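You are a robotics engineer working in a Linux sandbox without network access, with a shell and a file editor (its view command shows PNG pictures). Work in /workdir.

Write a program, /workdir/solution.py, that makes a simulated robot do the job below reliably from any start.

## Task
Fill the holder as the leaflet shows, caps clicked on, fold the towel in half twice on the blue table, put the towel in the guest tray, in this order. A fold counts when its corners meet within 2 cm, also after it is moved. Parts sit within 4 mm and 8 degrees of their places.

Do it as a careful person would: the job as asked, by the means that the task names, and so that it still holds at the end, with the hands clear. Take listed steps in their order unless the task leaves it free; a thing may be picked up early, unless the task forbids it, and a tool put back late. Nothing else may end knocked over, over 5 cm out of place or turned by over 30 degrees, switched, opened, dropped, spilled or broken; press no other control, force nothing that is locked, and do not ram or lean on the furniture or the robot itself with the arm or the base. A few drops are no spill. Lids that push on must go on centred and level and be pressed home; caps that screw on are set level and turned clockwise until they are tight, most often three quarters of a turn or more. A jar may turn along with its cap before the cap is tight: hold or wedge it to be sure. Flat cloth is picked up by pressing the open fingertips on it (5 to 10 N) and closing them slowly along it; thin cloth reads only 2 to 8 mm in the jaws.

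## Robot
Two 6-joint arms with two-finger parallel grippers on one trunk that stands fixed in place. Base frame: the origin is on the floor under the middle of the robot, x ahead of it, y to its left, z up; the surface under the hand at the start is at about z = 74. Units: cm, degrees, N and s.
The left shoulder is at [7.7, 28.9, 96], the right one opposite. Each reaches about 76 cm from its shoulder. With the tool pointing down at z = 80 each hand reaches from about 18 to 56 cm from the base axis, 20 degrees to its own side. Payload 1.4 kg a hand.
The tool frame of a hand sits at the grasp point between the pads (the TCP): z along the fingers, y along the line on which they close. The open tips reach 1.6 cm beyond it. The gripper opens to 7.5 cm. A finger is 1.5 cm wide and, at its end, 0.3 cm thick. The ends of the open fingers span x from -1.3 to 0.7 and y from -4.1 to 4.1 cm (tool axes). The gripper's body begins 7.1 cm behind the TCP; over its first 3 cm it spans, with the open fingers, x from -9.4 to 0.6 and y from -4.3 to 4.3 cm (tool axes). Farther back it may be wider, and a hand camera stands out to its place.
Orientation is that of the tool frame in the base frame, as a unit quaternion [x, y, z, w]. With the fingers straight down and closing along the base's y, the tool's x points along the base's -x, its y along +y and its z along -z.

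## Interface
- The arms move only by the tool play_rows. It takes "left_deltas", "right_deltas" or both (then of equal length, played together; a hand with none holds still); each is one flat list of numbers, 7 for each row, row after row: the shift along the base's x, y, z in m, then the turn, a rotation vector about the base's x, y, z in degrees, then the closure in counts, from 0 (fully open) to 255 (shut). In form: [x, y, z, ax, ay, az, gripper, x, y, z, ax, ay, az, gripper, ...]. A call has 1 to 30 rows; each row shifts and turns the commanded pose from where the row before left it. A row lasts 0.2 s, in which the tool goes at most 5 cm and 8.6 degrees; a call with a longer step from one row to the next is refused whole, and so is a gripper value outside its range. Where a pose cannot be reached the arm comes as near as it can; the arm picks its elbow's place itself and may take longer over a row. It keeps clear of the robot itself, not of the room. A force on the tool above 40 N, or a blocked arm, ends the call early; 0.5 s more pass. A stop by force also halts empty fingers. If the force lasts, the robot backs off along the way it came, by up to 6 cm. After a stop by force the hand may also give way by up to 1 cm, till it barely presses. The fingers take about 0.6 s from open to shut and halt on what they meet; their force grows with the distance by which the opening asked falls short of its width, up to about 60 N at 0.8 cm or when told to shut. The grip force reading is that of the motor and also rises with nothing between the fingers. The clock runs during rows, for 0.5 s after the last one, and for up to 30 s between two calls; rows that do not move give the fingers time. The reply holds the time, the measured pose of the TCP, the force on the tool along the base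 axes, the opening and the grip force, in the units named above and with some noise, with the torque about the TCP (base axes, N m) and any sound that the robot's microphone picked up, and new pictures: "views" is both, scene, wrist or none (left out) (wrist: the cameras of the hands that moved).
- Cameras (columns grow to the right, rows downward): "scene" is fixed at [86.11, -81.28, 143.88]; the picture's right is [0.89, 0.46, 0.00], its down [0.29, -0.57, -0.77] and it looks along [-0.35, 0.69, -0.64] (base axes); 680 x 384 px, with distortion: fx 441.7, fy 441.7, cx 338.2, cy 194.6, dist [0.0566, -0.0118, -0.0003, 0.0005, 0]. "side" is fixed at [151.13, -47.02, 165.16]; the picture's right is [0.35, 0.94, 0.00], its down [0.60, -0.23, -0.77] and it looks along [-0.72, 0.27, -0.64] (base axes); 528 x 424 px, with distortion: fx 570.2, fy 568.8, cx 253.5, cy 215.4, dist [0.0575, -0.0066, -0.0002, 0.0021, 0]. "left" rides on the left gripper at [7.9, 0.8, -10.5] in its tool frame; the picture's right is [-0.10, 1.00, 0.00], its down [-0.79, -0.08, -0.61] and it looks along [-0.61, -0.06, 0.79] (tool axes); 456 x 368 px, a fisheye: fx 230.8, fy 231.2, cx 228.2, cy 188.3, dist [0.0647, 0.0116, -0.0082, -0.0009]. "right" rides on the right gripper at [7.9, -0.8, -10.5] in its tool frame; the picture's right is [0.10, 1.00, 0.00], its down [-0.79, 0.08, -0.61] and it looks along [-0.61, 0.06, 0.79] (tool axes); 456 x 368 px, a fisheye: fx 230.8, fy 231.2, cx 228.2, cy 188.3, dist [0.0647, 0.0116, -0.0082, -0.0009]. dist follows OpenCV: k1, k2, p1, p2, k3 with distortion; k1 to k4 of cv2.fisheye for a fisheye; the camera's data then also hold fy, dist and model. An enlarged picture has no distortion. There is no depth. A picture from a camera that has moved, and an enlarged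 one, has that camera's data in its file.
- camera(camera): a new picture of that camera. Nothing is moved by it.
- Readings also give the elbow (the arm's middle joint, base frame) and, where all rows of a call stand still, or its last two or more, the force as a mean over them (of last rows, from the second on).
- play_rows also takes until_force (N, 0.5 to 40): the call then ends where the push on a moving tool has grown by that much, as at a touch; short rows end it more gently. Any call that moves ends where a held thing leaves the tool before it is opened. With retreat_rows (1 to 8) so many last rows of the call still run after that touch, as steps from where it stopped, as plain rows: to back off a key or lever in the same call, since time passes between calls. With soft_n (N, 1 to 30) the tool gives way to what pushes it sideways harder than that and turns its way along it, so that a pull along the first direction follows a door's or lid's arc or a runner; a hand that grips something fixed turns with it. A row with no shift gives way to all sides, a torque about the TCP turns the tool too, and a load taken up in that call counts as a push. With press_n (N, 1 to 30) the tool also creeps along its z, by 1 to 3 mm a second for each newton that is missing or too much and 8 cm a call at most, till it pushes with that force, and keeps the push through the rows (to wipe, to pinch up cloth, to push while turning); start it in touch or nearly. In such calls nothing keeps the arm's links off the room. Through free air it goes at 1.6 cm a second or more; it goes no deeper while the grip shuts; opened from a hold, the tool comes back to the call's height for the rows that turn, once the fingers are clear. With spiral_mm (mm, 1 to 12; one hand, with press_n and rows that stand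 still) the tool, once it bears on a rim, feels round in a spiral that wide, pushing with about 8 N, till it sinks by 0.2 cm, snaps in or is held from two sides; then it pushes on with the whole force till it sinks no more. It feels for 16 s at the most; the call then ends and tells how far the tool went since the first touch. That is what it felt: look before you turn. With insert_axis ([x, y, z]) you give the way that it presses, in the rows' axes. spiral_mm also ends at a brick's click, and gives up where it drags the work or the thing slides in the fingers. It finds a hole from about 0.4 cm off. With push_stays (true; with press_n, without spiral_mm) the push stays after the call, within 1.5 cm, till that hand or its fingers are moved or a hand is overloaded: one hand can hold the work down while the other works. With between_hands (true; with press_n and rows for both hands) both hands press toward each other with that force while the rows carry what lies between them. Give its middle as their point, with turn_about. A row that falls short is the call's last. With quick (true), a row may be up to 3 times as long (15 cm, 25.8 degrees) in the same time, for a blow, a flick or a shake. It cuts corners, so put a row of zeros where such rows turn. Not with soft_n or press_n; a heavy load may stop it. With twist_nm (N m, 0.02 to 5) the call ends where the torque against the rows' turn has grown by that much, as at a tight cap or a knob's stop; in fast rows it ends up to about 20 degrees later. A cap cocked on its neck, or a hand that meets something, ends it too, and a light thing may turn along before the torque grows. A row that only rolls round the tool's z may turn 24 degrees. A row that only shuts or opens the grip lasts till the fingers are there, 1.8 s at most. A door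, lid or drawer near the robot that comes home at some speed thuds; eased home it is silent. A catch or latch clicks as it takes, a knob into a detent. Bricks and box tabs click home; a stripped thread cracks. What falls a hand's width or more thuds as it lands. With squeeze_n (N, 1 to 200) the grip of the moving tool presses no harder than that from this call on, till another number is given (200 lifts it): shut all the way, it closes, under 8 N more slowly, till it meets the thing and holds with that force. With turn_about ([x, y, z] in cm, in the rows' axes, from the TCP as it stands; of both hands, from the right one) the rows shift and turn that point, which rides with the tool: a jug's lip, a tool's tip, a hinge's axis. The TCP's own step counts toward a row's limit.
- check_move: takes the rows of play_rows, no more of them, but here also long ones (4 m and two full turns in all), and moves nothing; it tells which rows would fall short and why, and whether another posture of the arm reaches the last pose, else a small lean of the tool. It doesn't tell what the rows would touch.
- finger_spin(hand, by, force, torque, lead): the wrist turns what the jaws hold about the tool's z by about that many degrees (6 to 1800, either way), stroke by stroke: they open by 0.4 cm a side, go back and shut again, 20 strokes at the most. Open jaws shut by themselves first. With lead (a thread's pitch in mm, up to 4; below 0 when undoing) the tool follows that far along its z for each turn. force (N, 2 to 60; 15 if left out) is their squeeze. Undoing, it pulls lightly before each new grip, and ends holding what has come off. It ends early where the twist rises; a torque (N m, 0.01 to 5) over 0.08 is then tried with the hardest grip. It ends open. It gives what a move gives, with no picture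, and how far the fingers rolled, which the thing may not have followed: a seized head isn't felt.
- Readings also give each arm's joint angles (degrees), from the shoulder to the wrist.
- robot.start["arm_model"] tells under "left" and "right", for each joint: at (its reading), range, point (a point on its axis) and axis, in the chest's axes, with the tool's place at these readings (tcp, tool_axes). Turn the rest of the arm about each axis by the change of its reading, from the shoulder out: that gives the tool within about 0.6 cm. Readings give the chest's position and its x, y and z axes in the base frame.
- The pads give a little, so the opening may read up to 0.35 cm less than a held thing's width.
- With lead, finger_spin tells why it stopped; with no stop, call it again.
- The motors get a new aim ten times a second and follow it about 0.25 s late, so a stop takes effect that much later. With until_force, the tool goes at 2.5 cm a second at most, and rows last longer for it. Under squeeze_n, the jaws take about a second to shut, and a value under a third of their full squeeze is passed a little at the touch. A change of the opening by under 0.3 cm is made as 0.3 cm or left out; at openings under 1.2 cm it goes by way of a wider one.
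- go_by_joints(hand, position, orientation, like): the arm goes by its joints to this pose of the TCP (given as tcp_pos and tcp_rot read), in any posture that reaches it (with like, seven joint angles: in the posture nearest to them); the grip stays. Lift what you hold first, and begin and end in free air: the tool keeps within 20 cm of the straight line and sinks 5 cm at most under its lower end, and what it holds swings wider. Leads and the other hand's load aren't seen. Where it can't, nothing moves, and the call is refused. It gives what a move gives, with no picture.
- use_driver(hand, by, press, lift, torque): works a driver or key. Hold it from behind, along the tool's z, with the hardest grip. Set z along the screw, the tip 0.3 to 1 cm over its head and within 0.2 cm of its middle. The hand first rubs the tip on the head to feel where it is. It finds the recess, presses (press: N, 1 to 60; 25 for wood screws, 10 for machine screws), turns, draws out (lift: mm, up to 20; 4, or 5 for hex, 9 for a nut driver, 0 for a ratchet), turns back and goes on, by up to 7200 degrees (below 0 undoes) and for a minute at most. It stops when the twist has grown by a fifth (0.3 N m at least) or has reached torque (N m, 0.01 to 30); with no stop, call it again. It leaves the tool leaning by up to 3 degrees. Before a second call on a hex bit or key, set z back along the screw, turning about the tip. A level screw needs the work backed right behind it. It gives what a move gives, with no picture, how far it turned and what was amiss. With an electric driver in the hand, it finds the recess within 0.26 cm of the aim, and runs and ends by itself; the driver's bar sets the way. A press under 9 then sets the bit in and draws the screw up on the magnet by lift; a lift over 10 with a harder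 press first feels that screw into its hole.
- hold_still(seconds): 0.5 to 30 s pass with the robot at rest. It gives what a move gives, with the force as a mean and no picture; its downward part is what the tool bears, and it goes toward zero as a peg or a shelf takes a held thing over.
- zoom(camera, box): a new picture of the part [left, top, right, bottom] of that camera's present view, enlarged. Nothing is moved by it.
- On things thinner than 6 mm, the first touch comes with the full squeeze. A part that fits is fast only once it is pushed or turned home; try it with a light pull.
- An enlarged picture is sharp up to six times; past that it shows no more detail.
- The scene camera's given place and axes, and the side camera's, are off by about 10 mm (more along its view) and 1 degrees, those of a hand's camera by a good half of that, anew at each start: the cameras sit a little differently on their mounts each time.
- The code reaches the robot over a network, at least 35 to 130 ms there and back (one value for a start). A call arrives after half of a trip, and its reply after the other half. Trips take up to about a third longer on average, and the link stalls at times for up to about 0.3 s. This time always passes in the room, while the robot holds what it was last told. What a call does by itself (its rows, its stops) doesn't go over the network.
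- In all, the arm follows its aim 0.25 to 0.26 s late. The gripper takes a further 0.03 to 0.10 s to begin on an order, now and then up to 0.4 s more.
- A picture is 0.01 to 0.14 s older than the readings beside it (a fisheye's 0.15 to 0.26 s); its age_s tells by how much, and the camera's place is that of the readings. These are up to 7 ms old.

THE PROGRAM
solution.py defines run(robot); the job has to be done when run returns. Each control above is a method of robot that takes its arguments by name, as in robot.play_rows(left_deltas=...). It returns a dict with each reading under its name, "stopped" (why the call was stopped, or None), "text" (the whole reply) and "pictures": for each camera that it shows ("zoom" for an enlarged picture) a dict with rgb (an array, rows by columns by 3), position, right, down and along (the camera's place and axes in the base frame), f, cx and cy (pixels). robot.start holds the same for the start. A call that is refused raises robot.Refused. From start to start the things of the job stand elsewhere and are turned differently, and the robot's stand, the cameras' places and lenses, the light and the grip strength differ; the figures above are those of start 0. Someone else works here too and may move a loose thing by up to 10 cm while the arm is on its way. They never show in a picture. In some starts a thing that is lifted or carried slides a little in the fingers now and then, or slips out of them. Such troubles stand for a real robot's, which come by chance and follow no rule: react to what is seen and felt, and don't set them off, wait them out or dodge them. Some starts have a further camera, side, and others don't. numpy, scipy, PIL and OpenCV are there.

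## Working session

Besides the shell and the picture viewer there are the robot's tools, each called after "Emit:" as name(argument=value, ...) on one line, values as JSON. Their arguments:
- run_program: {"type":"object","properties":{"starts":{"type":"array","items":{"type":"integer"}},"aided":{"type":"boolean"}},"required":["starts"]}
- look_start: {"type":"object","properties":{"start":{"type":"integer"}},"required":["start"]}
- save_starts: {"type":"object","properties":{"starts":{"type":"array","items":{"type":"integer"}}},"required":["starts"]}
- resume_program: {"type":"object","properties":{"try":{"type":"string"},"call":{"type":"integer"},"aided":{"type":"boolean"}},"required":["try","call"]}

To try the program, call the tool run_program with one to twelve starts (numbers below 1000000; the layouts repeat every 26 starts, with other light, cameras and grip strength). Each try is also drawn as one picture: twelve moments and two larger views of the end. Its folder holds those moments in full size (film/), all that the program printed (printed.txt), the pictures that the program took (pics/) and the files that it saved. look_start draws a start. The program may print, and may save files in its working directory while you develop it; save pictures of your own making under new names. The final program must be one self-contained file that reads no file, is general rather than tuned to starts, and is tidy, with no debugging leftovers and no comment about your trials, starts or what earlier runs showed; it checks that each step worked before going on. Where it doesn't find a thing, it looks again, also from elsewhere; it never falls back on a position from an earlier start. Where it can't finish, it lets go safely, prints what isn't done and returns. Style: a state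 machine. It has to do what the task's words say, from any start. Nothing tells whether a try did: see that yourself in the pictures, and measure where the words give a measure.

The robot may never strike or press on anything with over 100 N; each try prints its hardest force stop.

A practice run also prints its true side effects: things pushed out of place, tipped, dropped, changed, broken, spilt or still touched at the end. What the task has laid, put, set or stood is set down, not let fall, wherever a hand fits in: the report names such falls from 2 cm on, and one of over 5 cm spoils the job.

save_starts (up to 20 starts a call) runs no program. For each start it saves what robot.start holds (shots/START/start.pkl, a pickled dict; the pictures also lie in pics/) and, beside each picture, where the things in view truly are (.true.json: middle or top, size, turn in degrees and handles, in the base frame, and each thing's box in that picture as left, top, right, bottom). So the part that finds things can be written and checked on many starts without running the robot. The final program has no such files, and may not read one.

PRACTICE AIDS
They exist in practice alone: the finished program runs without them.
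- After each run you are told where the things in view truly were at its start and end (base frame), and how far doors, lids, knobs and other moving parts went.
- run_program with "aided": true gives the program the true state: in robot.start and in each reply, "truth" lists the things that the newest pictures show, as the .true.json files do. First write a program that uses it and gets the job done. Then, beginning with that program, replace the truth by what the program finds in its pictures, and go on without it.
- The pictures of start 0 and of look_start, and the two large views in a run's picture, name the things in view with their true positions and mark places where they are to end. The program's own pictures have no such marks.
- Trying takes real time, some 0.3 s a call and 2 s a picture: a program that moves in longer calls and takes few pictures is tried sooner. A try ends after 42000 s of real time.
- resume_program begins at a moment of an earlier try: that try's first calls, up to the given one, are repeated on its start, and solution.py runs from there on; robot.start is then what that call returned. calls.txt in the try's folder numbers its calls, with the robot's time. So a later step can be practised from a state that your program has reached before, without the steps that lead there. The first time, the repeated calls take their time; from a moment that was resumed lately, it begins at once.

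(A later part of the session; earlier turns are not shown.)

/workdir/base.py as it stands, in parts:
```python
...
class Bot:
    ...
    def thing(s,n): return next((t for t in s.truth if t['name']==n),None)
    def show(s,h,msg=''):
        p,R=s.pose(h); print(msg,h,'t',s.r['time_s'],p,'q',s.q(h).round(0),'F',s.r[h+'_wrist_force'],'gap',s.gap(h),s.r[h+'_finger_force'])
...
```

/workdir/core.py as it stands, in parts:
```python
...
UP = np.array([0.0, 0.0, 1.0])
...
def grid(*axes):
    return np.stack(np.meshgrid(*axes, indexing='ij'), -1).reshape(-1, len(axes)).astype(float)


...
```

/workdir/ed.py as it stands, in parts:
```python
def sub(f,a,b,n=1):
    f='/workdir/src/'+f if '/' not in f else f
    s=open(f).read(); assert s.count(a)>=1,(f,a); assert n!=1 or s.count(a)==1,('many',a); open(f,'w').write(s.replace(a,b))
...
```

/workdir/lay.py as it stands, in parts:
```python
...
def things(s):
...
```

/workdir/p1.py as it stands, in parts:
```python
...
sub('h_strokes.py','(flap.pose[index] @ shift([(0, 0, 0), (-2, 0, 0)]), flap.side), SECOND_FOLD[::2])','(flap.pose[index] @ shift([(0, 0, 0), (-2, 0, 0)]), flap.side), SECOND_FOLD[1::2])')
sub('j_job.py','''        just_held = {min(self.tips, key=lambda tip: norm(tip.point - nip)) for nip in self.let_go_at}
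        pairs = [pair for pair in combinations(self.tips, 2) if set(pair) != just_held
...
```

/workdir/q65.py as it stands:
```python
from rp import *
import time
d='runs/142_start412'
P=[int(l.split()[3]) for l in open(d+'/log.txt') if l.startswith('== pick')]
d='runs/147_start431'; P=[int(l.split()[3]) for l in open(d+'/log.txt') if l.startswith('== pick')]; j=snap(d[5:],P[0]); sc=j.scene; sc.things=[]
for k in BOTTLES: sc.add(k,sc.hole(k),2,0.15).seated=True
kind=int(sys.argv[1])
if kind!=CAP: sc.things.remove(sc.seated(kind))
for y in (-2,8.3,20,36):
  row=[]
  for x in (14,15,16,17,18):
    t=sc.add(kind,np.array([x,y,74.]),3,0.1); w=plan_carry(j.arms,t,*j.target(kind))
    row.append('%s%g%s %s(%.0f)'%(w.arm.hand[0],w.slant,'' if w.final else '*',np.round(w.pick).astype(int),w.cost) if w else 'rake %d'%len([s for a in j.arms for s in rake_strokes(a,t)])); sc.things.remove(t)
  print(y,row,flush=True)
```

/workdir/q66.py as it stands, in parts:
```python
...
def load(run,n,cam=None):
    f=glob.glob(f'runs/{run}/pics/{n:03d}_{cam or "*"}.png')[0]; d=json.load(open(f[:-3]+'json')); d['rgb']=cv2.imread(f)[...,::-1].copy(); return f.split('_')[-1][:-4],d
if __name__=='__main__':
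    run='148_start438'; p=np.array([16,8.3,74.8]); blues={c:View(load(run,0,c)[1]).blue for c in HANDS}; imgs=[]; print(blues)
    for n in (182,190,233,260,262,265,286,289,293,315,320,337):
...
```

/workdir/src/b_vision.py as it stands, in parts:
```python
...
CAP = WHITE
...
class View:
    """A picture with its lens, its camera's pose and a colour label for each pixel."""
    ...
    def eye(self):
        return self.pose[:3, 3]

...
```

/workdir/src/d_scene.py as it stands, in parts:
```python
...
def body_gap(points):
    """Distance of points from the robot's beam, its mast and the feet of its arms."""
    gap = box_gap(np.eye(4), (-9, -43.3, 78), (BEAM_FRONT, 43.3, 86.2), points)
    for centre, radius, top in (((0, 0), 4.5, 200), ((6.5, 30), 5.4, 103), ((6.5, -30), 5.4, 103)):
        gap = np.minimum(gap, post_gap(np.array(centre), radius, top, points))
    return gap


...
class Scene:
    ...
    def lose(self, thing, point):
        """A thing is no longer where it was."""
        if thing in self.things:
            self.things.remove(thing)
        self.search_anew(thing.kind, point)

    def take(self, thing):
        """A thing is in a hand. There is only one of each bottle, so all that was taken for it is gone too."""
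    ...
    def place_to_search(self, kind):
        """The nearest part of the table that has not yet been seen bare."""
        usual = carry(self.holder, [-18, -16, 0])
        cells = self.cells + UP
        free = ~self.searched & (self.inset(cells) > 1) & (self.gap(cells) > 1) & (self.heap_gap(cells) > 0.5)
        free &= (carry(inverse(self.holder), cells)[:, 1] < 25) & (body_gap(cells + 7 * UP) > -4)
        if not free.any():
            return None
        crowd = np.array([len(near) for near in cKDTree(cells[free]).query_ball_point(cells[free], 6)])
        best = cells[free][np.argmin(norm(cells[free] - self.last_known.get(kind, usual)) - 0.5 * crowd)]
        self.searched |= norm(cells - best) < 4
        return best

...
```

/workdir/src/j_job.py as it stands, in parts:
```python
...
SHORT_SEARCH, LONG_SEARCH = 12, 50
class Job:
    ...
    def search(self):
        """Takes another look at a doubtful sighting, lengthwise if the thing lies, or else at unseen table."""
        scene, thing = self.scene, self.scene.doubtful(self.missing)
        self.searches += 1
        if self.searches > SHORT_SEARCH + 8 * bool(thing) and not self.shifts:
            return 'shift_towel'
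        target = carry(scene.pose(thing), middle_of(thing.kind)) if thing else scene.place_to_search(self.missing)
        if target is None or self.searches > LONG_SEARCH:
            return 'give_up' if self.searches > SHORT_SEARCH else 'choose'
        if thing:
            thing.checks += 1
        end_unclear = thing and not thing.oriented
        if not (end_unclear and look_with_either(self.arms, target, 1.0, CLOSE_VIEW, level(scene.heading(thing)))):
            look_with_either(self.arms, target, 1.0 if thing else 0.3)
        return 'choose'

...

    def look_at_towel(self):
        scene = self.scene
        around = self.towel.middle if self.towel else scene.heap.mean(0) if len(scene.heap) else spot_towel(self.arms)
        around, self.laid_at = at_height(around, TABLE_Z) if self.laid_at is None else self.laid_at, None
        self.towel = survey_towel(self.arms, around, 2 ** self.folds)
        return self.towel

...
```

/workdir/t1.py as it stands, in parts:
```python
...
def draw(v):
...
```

View /workdir/v/a.png

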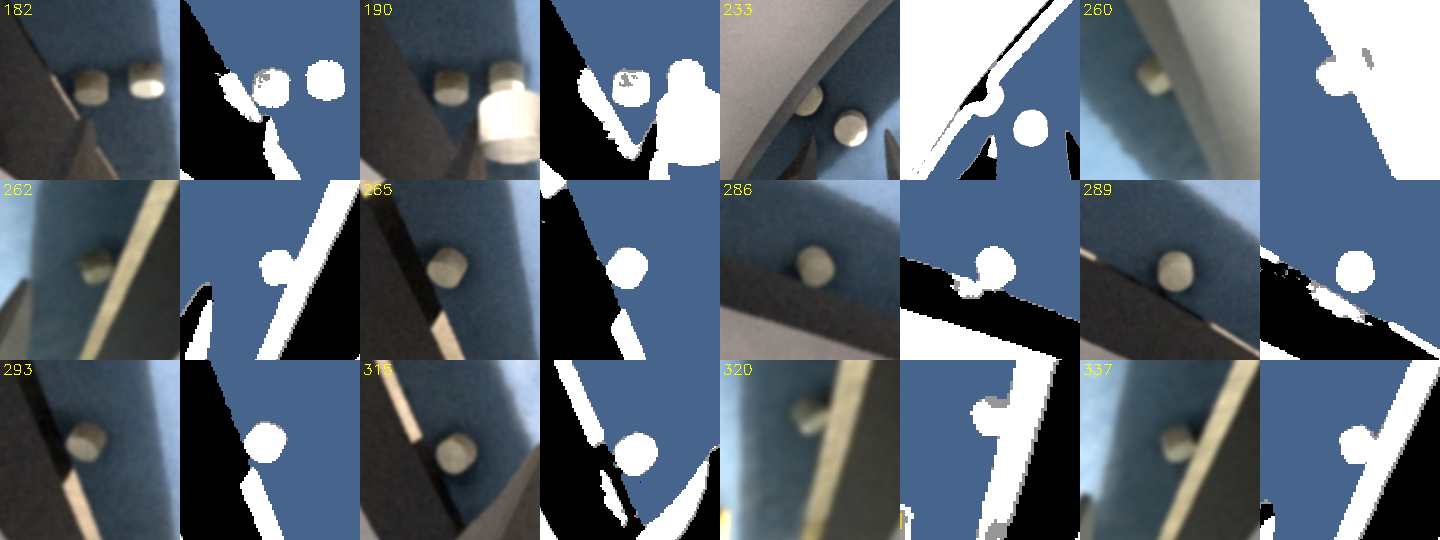

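```bash
cd /workdir; cat > q67.py <<'E'
from q66 import *
imgs=[]
for n in (286,289,262,337):
    cam,d=load('148_start438',n); d['rgb']=np.clip(d['rgb']*2.2,0,255).astype(np.uint8); v=View(d); im=None
    for z,col in ((78,(255,0,0)),(82,(0,255,0)),(86.2,(0,255,255))): im=draw(v,grid([16.3],np.arange(-30,30,1.),[z]),col,im,1.5)
    im=draw(v,grid([13.5],np.arange(-30,30,1.),[74]),(255,255,0),im,1.5); cv2.putText(im,'%d %s'%(n,v.eye.round(0)),(150,30),0,.7,(255,255,0),2); imgs.append(im)
show(imgs,2)
E
python q67.py; grep -h "short by" runs/*/log.txt | grep -v "out of reach" | head -3; grep -n "def play" -A48 src/e_arm.py | head -90
```

```text
56:    def play(self, rows, **options):
57-        """Plays rows for one arm or both, and goes on after one that falls a little short. Gives the last reply."""
58-        start = shortfall = 0
59-        while True:
60-            parts = {arm: np.array(part[start:start + 30], float) for arm, part in rows.items()}
61-            deltas = {f'{arm.hand}_deltas': part.ravel().tolist() for arm, part in parts.items()}
62-            reply = self.call('play_rows', **deltas, **options)
63-            short = {hand: (int(row), float(cm) + float(degrees) / 8)
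64-                     for hand, row, cm, degrees in FELL_SHORT.findall(reply['text'])}
65-            played = min([30] + [row for row, _ in short.values()])
66-            for arm, part in parts.items():
67-                arm.follow(part[:played], reply['stopped'] or '', short.get(arm.hand, (0, 0))[1])
68-            start, shortfall = start + played, shortfall + sum(amount for _, amount in short.values())
69-            if shortfall > 3 and not reply['stopped']:
70-                return {**reply, 'stopped': 'the way is out of reach'}
71-            if reply['stopped'] or start >= max(map(len, rows.values())):
72-                return reply
73-
74-
75-class Arm:
76-    def __init__(self, hand, link, scene):
77-        self.hand, self.link, self.scene = hand, link, scene
78-        self.calibration = scene.calibration
79-        self.linkage = self.calibration.linkages[hand]
80-        self.home = tool_pose([20, 50 * self.linkage.side, 100], 55 * self.linkage.side, 15)
81-        self.closure, self.misses = 0.0, 0
82-        self.drift = np.eye(4)
83-        self.command, self.lag, self.sense = self.read_pose, np.zeros(6), np.ones(6)
84-        self.load = self.grasp = self.other = None
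85-
86-    def reading(self, name):
87-        return self.link.readings[f'{self.hand}_{name}']
88-
89-    @property
90-    def angles(self):
91-        return self.linkage.angles(self.reading('joint angles'))
92-
93-    @property
94-    def gap(self):
95-        return self.reading('finger_gap')
96-
97-    @property
98-    def has_load(self):
99-        """Whether the fingers are still held apart by what they have picked up."""
100-        return self.gap > width_of(self.load.kind) - 1.15
101-
102-    @property
103-    def read_pose(self):
104-        pose = shift(self.reading('tcp_pos'))
--
199:    def play(self, rows, **options):
200-        """Plays rows; a stop that was not asked for is trouble."""
201-        reply = self.link.play({self: rows}, **options)
202-        stopped = reply['stopped'] or ''
203-        if stopped and ('left the tool' in stopped or 'until_force' not in options):
204-            raise Trouble(f'the {self.hand} arm stopped: {stopped}')
205-        return reply
206-
207-    def travel(self, goal, opening=None):
208-        """Goes through free air to a pose above the loose things."""
209-        self.drift = np.eye(4)
210-        angles, slack = self.reach(goal)
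211-        if slack < -1:
212-            raise Trouble(f'the {self.hand} arm cannot reach that pose')
213-        self.lag = np.zeros(6)
214-        self.catch_up()
215-        self.pass_through(np.array(self.route(angles)), opening)
216-        if self.catch_up():
217-            self.line(goal)
218-
219-    def pass_through(self, waypoints, opening):
220-        way = np.r_[0, np.cumsum(norm(np.diff(waypoints, axis=0)) + 1e-6)]
221-        ahead = difference(self.linkage.tool(waypoints[0]), self.command)
222-
223-        def poses(shares):
224-            angles = np.stack([np.interp(shares * way[-1], way, joint) for joint in waypoints.T], -1)
225-            return np.array([stepped(pose, ahead * (1 - share)) for pose, share in zip(self.linkage.tool(angles), shares)])
226-
227-        self.play(self.rows(poses(eased(self.row_count(poses(np.linspace(0, 1, 41)), 4.6))), opening))
228-
229-    def aim_for(self, goal):
230-        """The joint angles to command for a true pose, given the lag that friction was seen to leave."""
231-        angles, slack = self.reach(goal)
232-        if np.min(slack) < -4:
233-            raise Trouble(f'the {self.hand} arm cannot reach that pose')
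234-        return angles + self.lag
235-
236-    def leg(self, start, end, speed):
237-        return between(start, end, eased(self.row_count(np.array([start, end]), speed)))[1:]
238-
```

View /workdir/v/a.png

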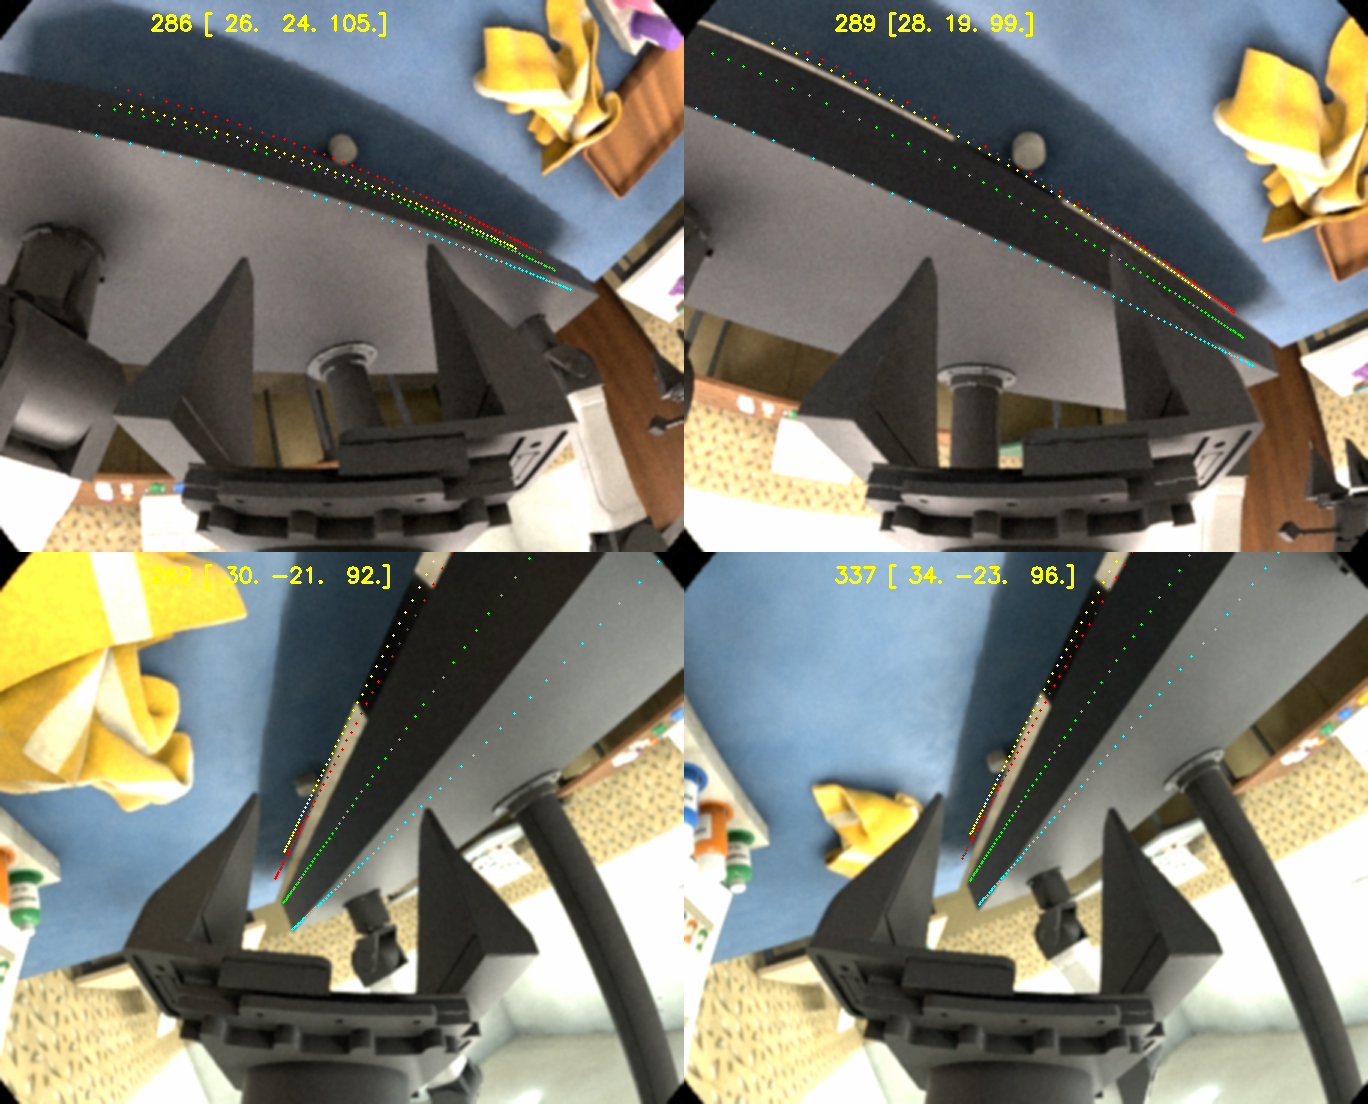

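```bash
cd /workdir; cat > e2.py <<'E'
from ed import *
sub('d_scene.py','(-9, -43.3, 78)','(-9, -43.3, 79.3)')
sub('d_scene.py','(body_gap(cells + 7 * UP) > -4)','(body_gap(cells + 7 * UP) > -2.5)')
sub('d_scene.py','''        self.things.remove(thing)
        if thing.kind != CAP:
''','''        self.things.remove(thing)
        self.into_shade = False
        if thing.kind != CAP:
''')
sub('j_job.py','''        if self.searches > SHORT_SEARCH + 8 * bool(thing) and not self.shifts:
            return 'shift_towel'
''','''        scene.into_shade |= self.missing == CAP and thing is None
        if self.searches > SHORT_SEARCH + 8 * bool(thing) and not self.shifts:
            return 'shift_towel'
''')
sub('j_job.py','''    def look_at_towel(self):
        scene = self.scene
''','''    def look_at_towel(self):
        scene = self.scene
        scene.into_shade = False
''')
E
python e2.py; cat x12.py; cat > x13.py <<'E'
Job.inspect=lambda self:print('holder done')
E
python build.py dev.py x13.py; python q65.py 5
```

```text
def _end(self):
    self.withdraw(); print('END','picks',self.picks)
Job.view_towel=_end
_resumed=resumed
def resumed(robot): return _resumed(robot)[0],'choose'
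-2 ['r-40* [0 0](40)', 'r-32* [0 0](35)', 'r-32* [0 0](25)', 'r-22* [0 0](19)', 'r-32* [0 0](17)']
8.3 ['rake 0', 'l-40* [0 0](38)', 'l-32* [0 0](26)', 'l-40* [0 0](19)', 'r-32* [0 0](19)']
20 ['rake 0', 'l-40* [0 0](38)', 'l-40* [0 0](26)', 'l-40* [0 0](18)', 'l-32* [0 0](24)']
36 ['rake 0', 'l-40* [0 0](37)', 'l-32* [0 0](26)', 'l-40* [0 0](18)', 'l-32* [0 0](24)']
```

Emit:
run_program(starts=[438,440], aided=true)

```text
start 438: the program ran to its end; ended at 476 s after 294 calls; force stops 0; side effects: none; picture: runs/149_start438/film.png
truly, at the start (base frame, cm): mini shampoo bottle middle [42.3, 26.1, 77.6], turned 59.0 degrees; mini hair oil bottle middle [43.4, 36.0, 77.6], turned 115.0 degrees; mini body wash bottle middle [31.2, 13.5, 77.6], turned -23.0 degrees; mini lotion bottle middle [35.2, 33.9, 77.6], turned 50.0 degrees; talc shaker middle [37.2, 17.1, 77.3], turned 14.0 degrees; bottle cap middle [22.3, 21.0, 74.8], turned -13.0 degrees; bottle cap middle [21.9, 36.5, 74.8], turned 140.0 degrees; bottle cap middle [20.2, 8.8, 74.8], turned 11.0 degrees; bottle cap middle [21.3, -0.1, 74.8], turned 116.0 degrees; towel middle [33.7, -10.0, 76.6], its own corners [[34.3, -0.1, 74.3], [28.2, -11.3, 74.3], [25.1, -14.6, 78.3], [42.1, -1.0, 74.3]], 23% lying open; blue table top [49.0, -2.0, 74.0], turned -90.0 degrees; tray top [44.0, -30.3, 74.5], turned -91.0 degrees; bottle holder middle [47.5, -2.0, 75.2], turned -90.0 degrees; leaflet middle [64.8, 5.8, 87.3], turned -93.0 degrees; guest tray middle [44.0, -30.3, 75.4], turned -91.0 degrees
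truly, at the end (base frame, cm): mini shampoo bottle middle [47.5, 9.3, 78.4], turned -21.0 degrees; mini hair oil bottle middle [47.6, 3.6, 78.4], turned 27.0 degrees; mini body wash bottle middle [47.4, -1.9, 78.4], turned -18.0 degrees; mini lotion bottle middle [47.5, -7.5, 78.4], turned 0.0 degrees; talc shaker middle [47.5, -13.3, 78.1], turned -21.0 degrees; bottle cap middle [47.4, -1.9, 81.9], turned 39.0 degrees; bottle cap middle [47.5, 9.3, 81.9], turned 53.0 degrees; bottle cap middle [47.6, 3.6, 81.9], turned 124.0 degrees; bottle cap middle [47.5, -7.5, 81.9], turned -9.0 degrees; towel middle [33.7, -10.0, 76.6], its own corners [[34.3, -0.1, 74.3], [28.2, -11.3, 74.3], [25.1, -14.6, 78.3], [42.1, -1.0, 74.3]], 23% lying open; blue table top [49.0, -2.0, 74.0], turned -90.0 degrees; tray top [44.0, -30.3, 74.5], turned -91.0 degrees; bottle holder middle [47.5, -2.0, 75.2], turned -90.0 degrees; leaflet middle [64.8, 5.8, 87.3], turned -93.0 degrees; guest tray middle [44.0, -30.3, 75.4], turned -91.0 degrees
Setback in put: the left arm stopped: stopped in row 7 (left hand): the held thing left the tool; the commanded pose is now the measured one.
Setback in put: the left arm stopped: stopped in row 16 (left hand): the held thing left the tool; the commanded pose is now the measured one.
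Setback in pick: the cap is not as it was seen before.
holder done

start 440: the program ran to its end; ended at 403 s after 273 calls; force stops 0; side effects: none; picture: runs/149_start440/film.png
truly, at the start (base frame, cm): mini shampoo bottle middle [36.0, 27.1, 77.6], turned -161.0 degrees; mini hair oil bottle middle [55.2, 32.0, 77.6], turned 50.0 degrees; mini body wash bottle middle [47.2, 36.0, 77.6], turned -162.0 degrees; mini lotion bottle middle [24.9, 16.7, 77.6], turned 35.0 degrees; talc shaker middle [39.7, 17.7, 77.3], turned 35.0 degrees; bottle cap middle [28.6, 31.1, 74.8], turned 89.0 degrees; bottle cap middle [39.4, 36.9, 74.8], turned 35.0 degrees; bottle cap middle [33.8, 20.6, 74.8], turned -89.0 degrees; towel middle [34.3, 1.2, 76.4], its own corners [[33.6, 10.9, 74.3], [30.6, -2.7, 74.3], [28.6, -3.2, 76.9], [39.6, 12.1, 74.8]], 23% lying open; blue table top [49.0, -2.0, 74.0], turned -90.0 degrees; tray top [35.8, -34.6, 74.5], turned -117.0 degrees; bottle holder middle [47.5, -2.0, 75.2], turned -90.0 degrees; guest tray middle [35.8, -34.6, 75.4], turned -117.0 degrees; leaflet middle [70.6, -12.7, 87.3], turned -86.0 degrees
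truly, at the end (base frame, cm): mini shampoo bottle middle [47.4, 9.2, 78.4], turned 117.0 degrees; mini hair oil bottle middle [47.4, 3.7, 78.4], turned -15.0 degrees; mini body wash bottle middle [47.4, -1.9, 78.4], turned 120.0 degrees; mini lotion bottle middle [47.5, -7.5, 78.4], turned 10.0 degrees; talc shaker middle [47.6, -13.2, 78.1], turned 2.0 degrees; bottle cap middle [47.4, 3.7, 81.9], turned 99.0 degrees; bottle cap middle [47.5, -7.5, 81.9], turned -20.0 degrees; bottle cap middle [47.4, 9.2, 81.9], turned 89.0 degrees; bottle cap middle [47.4, -1.9, 81.9], turned -108.0 degrees; towel middle [32.4, 31.5, 75.9], its own corners [[30.8, 43.1, 74.3], [32.1, 29.1, 74.2], [37.9, 26.0, 74.3], [37.4, 41.0, 74.3]], 28% lying open; blue table top [49.0, -2.0, 74.0], turned -90.0 degrees; tray top [35.8, -34.6, 74.5], turned -117.0 degrees; bottle holder middle [47.5, -2.0, 75.2], turned -90.0 degrees; leaflet middle [70.6, -12.7, 87.3], turned -86.0 degrees; guest tray middle [35.8, -34.6, 75.4], turned -117.0 degrees
holder done
```

```bash
cd /workdir && ls && ls src && cat build.py && python build.py final && python lint.py; wc -l solution.py; grep -n "way" runs/149_start438/log.txt | head -40
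```

```text
__pycache__
base.py
build.py
cal1.py
cal2.py
cal_obs.pkl
cd.py
colstat.py
core.py
crop.py
crop2.py
cs.py
cy.py
dev.py
e1.py
e2.py
ed.py
ends115.txt
ends148.txt
f1.py
f2.py
fin.py
ft.py
ft2.py
go1
hdr.py
lay.py
lg
lint.py
lk.py
log.txt
lw
map.py
mj.py
mj_new.txt
mj_old.txt
mjall
mk.py
mock.py
mock2.py
mont.py
ms.py
mv.py
old.txt
old_g_towel.py
p1.py
p10.py
p11.py
p12.py
p13.py
p2.py
p3.py
p4.py
p5.py
p6.py
p7.py
p8.py
p9.py
pf.py
pics
q1.py
q10.py
q11.py
q12.py
q13.py
q14.py
q15.py
q16.py
q17.py
q18.py
q19.py
q2.py
q20.py
q21.py
q22.py
q23.py
q24.py
q25.py
q26.py
q27.py
q28.py
q29.py
q3.py
q30.py
q31.py
q32.py
q33.py
q34.py
q35.py
q36.py
q37.py
q38.py
q39.py
q4.py
q40.py
q41.py
q42.py
q43.py
q44.py
q45.py
q46.py
q47.py
q48.py
q49.py
q5.py
q50.py
q51.py
q52.py
q53.py
q54.py
q55.py
q56.py
q57.py
q58.py
q6.py
q60.py
q61.py
q62.py
q63.py
q64.py
q65.py
q65.txt
q66.py
q67.py
q7.py
q8.py
q9.py
r1.py
r2.py
r3.py
r3all
r4.py
resume.txt
rp.py
runs
s1.py
s10.py
s11.py
s12.py
s13.py
s14.py
s15.py
s16.py
s17.py
s18.py
s19.py
s2.py
s20.py
s21.py
s22.py
s23.py
s24.py
s3.py
s4.py
s5.py
s6.py
s7.py
s8.py
s9.py
see.py
sh1
shots
solution.py
solution_115.py
solution_138.py
solution_146.py
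solution_148.py
src
src_016
src_058
src_061
src_062
src_063
src_078
src_080
src_093
src_113
src_114
src_115
src_138
src_141
src_142
src_146
src_148
st.py
start0
steps.pkl
surveys.txt
t1.py
t2.py
tb.py
tb2.py
tb3.py
tl
tr.py
tw.py
v
variants.txt
vw.py
wh.py
x1.py
x10.py
x11.py
x12.py
x13.py
x2.py
x3.py
x4.py
x5.py
x6.py
x7.py
x8.py
x9.py
x_fold1.py
x_transfer.py
xh.py
xv.py
a_geometry.py
b_vision.py
c_calibration.py
d_scene.py
e_arm.py
f_holder.py
g_towel.py
h_strokes.py
i_folding.py
j_job.py
import glob,sys
src='\n\n\n'.join(open(f).read().strip() for f in sorted(glob.glob('/workdir/src/[a-z]_*.py')))+'\n'
open('/workdir/core.py','w').write(src)
if len(sys.argv)>1:
    extra=''.join('\n'+open('/workdir/'+f).read() for f in sys.argv[1:] if f!='final')
    open('/workdir/solution.py','w').write(src+extra)
unused []
long [] 47
3344 solution.py
35:   way talc right slant 30.0 [56.67  0.  ] [21.9  0. ] cost 5.8 final True at [36.82 16.87 74.  ] to [ 47.15 -13.46  74.8 ]
67:   way lotion left slant 30.0 [7.35 0.  ] [-42.63   0.  ] cost 5.6 final True at [34.61 33.69 74.  ] to [47.14 -7.87 74.8 ]
98:   way body wash right slant 20.0 [60.26  0.  ] [64.06  0.  ] cost 5.1 final True at [30.57 13.01 74.  ] to [47.12 -2.21 74.8 ]
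131:   way hair oil left slant 10.0 [8.86 0.  ] [-78.02   0.  ] cost 5.0 final True at [42.87 35.74 74.  ] to [47.06  3.31 74.8 ]
162:   way shampoo left slant 10.0 [-6.63  0.  ] [-87.13   0.  ] cost 4.6 final True at [41.71 25.85 74.  ] to [47.15  8.92 74.8 ]
195:   way cap right slant -12.0 [48.25  0.  ] [-76.81   0.  ] cost 5.7 final True at [20.88 -0.48 74.  ] to [47.13 -7.95 81.  ]
230:   way cap left slant 20.0 [-90.8   0. ] [-38.09   0.  ] cost 5.7 final True at [21.73 20.62 74.  ] to [47.1  -2.21 81.  ]
265:   way cap left slant -12.0 [21.7  0. ] [72.  0.] cost 5.7 final True at [21.24 36.07 74.  ] to [47.12  3.3  81.  ]
284:   way cap left slant -12.0 [-42.55   0.  ] [72.  0.] cost 6.2 final True at [19.74  8.4  74.  ] to [47.12  3.3  81.  ]
317:   way cap left slant 142.0 [-43.79 180.  ] [59.04 90.  ] cost 16.5 final False at [31.2  30.53 74.  ] to [30. 36. 74.]
342:   way cap left slant 65.0 [59.17 90.  ] [-26.96   0.  ] cost 7.0 final True at [30.18 36.01 74.  ] to [46.93  9.18 81.  ]
371:   way cap left slant 10.0 [-20.7   0. ] [-27.12   0.  ] cost 3.5 final True at [35.91 18.7  74.  ] to [46.89  9.06 81.  ]
378:   way cap left slant 142.0 [ 54.41 180.  ] [59.04 90.  ] cost 16.8 final False at [35.95 18.75 74.  ] to [30. 36. 74.]
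403:   way cap left slant 65.0 [59.55 90.  ] [-27.06   0.  ] cost 7.0 final True at [30.08 36.06 74.  ] to [46.93  9.09 81.  ]
```

```bash
cd /workdir && sed -n 260,300p runs/149_start438/log.txt | cut -c1-220; diff solution.py solution_148.py
```

```text
188 t296 put>press_cap>push 13  l [47.28 -2.34 83.69] F[ 1.7 -1.1  1. ] gap 2.35/43.3 
189 t297 press_cap>let_go>grip 1  l [47.27 -2.37 83.73] F[-1.2  0.6 -0.8] gap 3.47/0.1 
190 t298 press_cap>rise>line 2  l [47.14 -2.28 85.52] F[-0.3  0.4 -0.9] gap 3.47/0.0 
191 camera left _look2>look>picture
== choose call 191 real 318
   way cap left slant -12.0 [21.7  0. ] [72.  0.] cost 5.7 final True at [21.24 36.07 74.  ] to [47.12  3.3  81.  ]
== pick call 191 real 318
192 t303 pick_up>travel>pass_through 18  l [21.86 36.82 85.6 ] F[1.4 0.3 0.8] gap 4.86/0.1 
193 camera left _look2>look>picture
194 t306 pick>pick_up>approach 7  l [21.75 36.98 78.4 ] F[-0.1  1.1  0.9] gap 4.86/0.0 
      approach [-0.08  0.03  0.14  0.26  0.36 -0.37]
195 camera left _look2>look>picture
196 t307 pick>pick_up>approach 5  l [21.94 36.94 76.21] F[-0.9  0.1  0.4] gap 4.86/0.1 
      approach [ 0.08  0.04 -0.04  0.02 -0.25  0.11]
197 camera left _look2>look>picture
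198 t309 pick>pick_up>grip 1 {'squeeze_n': 45} l [21.87 36.85 76.15] F[ 0.2  0.5 -0.3] gap 2.38/44.0 
199 t311 pick_up>rise>line 6  l [21.71 36.71 86.31] F[-0.9 -0.5 -0.5] gap 2.38/43.7 
200 camera left _look2>look>picture
      check_load [-0.26  0.    1.99] foot [21.12 35.88 84.1 ] [('bottle cap', [21.7, 36.3, 85.0], 1)]
== put call 200 real 330
201 t313 bring>travel>pass_through 14  l [37.6  26.89 87.51] F[0.9 0.  1. ] gap 0.0/0.0 stopped in row 7 (left hand): the held thing left the tool; the commanded p heard: thud
   TROUBLE the left arm stopped: stopped in row 7 (left hand): the held thing left the tool; the commanded pose is now the measured one
== recover call 201 real 332
== choose call 201 real 332
   way cap left slant -12.0 [-42.55   0.  ] [72.  0.] cost 6.2 final True at [19.74  8.4  74.  ] to [47.12  3.3  81.  ]
== pick call 201 real 333
202 t317 pick_up>travel>pass_through 15  l [20.52  8.1  85.75] F[ 0.2 -0.4 -0.5] gap 4.9/0.1 
203 camera left _look2>look>picture
204 t320 pick>pick_up>approach 7  l [20.46  8.01 78.54] F[-0.5  0.9  0.3] gap 4.9/0.1 
      approach [ 0.12 -0.07  0.1  -0.41 -0.36 -0.12]
205 camera left _look2>look>picture
206 t322 pick>pick_up>approach 5  l [20.33  8.12 76.46] F[ 0.5 -0.2  0. ] gap 4.9/0.0 
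      approach [-0.05  0.01  0.05  0.09 -0.05 -0.17]
207 camera left _look2>look>picture
208 t323 pick>pick_up>grip 1 {'squeeze_n': 45} l [20.27  8.19 76.39] F[ 1.1 -1.   0.9] gap 2.38/43.0 
209 t325 pick_up>rise>line 6  l [20.27  8.44 86.37] F[-1.3  0.   0. ] gap 2.38/43.2 
210 camera left _look2>look>picture
      check_load [-0.4   0.    2.01] foot [19.6   8.53 83.95] [('bottle cap', [20.2, 9.0, 84.8], 1)]
== put call 210 real 345
211 t330 bring>travel>pass_through 20  l [47.75  3.34 86.91] F[-0.5 -0.5 -0.6] gap 2.38/42.0 
212 camera left _look2>look>picture
243c243
<     def __init__(self, picture, blue=None, into_shade=False):
---
>     def __init__(self, picture, blue=None):
260,261c260
<         usual = np.minimum(1.45 * self.table_light(light), self.blue[2]) if into_shade else self.blue[2]
<         dark = (light < usual * np.where(dull, 0.62, 0.22)).astype(np.uint8)
---
>         dark = (light < self.blue[2] * np.where(dull, 0.62, 0.22)).astype(np.uint8)
283,288d281
<     def table_light(self, light):
<         """The brightness of the table round each pixel: the reference for what lies in deep shade."""
<         table = (self.labels == TABLE).astype(np.float32)
<         total, weight = (cv2.GaussianBlur(layer, (0, 0), 7) for layer in (table * light, table))
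<         return (total + 0.005 * self.blue[2]) / (weight + 0.005)
< 
823,824d815
< BEAM_FRONT = 16.3
< 
873c864
<     gap = box_gap(np.eye(4), (-9, -43.3, 79.3), (BEAM_FRONT, 43.3, 86.2), points)
---
>     gap = box_gap(np.eye(4), (-9, -43.3, 78), (16.3, 43.3, 86.2), points)
945c936
<         self.sought, self.last_known, self.into_shade = BOTTLES + (CAP,), {}, False
---
>         self.sought, self.last_known = BOTTLES + (CAP,), {}
1087c1078
<         view = View(picture, self.blues.get(camera), self.into_shade)
---
>         view = View(picture, self.blues.get(camera))
1121d1111
<         self.into_shade = False
1140c1130
<         free &= (carry(inverse(self.holder), cells)[:, 1] < 25) & (body_gap(cells + 7 * UP) > -2.5)
---
>         free &= (carry(inverse(self.holder), cells)[:, 1] < 25) & (body_gap(cells + 7 * UP) > -4)
1757,1762d1746
< def stand_off(kind, foot):
<     """A cap that lies under the edge of the robot's beam is not taken from above, but from so far in front."""
<     under = kind == CAP and body_gap(foot + 8 * UP) < 1.4
<     return under * np.array([BEAM_FRONT + 3 - foot[0], 0, 0])
< 
< 
1765c1749
<     options, out, shares = {}, stand_off(kind, foot), np.linspace(0, 1, 5)[:, None]
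---
>     options = {}
1772c1756
<         angles, slack = arm.reach(shift((shares[..., None] > 0) * out) @ raised(poses, shares * rise))
---
>         angles, slack = arm.reach(raised(poses, np.linspace(0, 1, 5)[:, None] * rise))
1774c1758
<         usable = np.flatnonzero((slack > 0.6) & (abs(poses[:, :3, 1] @ out) < 1))
---
>         usable = np.flatnonzero(slack > 0.6)
1931c1915
<     nominal, out = grasp_on(thing.kind, way.slant), shift(stand_off(thing.kind, planned))
---
>     nominal = grasp_on(thing.kind, way.slant)
1942c1926
<     arm.travel(arm.lifted(out @ grasp(), opening), opening)
---
>     arm.travel(arm.lifted(grasp(), opening), opening)
1944c1928
<     arm.approach(raised(out @ grasp(), 3.5 if attitude == 90 else 2.0))
---
>     arm.approach(raised(grasp(), 3.5 if attitude == 90 else 2.0))
3075d3058
<         scene.into_shade |= self.missing == CAP and thing is None
3163d3145
<         scene.into_shade = False
```

```bash
cd /workdir && cat x12.py; cat x13.py; ls runs/148_start438 | head; sed -n 215,275p runs/148_start438/calls.txt | cut -c1-160; cat runs/148_start438/printed.txt
```

```text
def _end(self):
    self.withdraw(); print('END','picks',self.picks)
Job.view_towel=_end
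_resumed=resumed
def resumed(robot): return _resumed(robot)[0],'choose'
Job.inspect=lambda self:print('holder done')
calls.txt
film
film.png
pics
printed.txt
solution.py
215 337.1 s play_rows
216 340.0 s play_rows
217 340.8 s play_rows
218 341.9 s play_rows
219 342.1 s camera
220 343.3 s play_rows
221 348.4 s play_rows
222 352.8 s play_rows
223 352.9 s camera
224 355.6 s play_rows
225 355.7 s camera
226 362.3 s play_rows
227 368.6 s play_rows
228 368.7 s camera
229 370.0 s play_rows
230 370.1 s camera
231 376.5 s play_rows
232 380.2 s play_rows
233 380.3 s camera
234 384.3 s play_rows
235 390.8 s play_rows
236 390.9 s camera
237 397.6 s play_rows
238 401.4 s play_rows
239 401.5 s camera
240 403.2 s play_rows
241 403.3 s camera
242 404.9 s play_rows
243 405.0 s camera
244 409.2 s play_rows
245 415.9 s play_rows
246 417.3 s play_rows
247 417.4 s camera
248 418.9 s play_rows
249 419.0 s camera
250 420.6 s play_rows
251 420.7 s camera
252 423.5 s play_rows
253 423.6 s camera
254 430.1 s play_rows
255 434.9 s play_rows
256 435.0 s camera
257 437.4 s play_rows
258 437.5 s camera
259 445.0 s play_rows
260 450.4 s play_rows
261 450.6 s camera
262 452.2 s play_rows
263 453.7 s play_rows
264 455.5 s play_rows
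265 458.6 s play_rows
266 465.0 s play_rows
267 470.1 s play_rows
268 471.9 s play_rows
269 474.1 s play_rows
270 476.9 s play_rows
271 477.0 s camera
272 479.0 s play_rows
273 479.2 s camera
274 479.6 s camera
275 479.8 s camera
Setback in pick: the cap is not as it was seen before.
Not done: the shampoo has no cap on.
Not done: the towel does not lie neatly folded in the tray.
```

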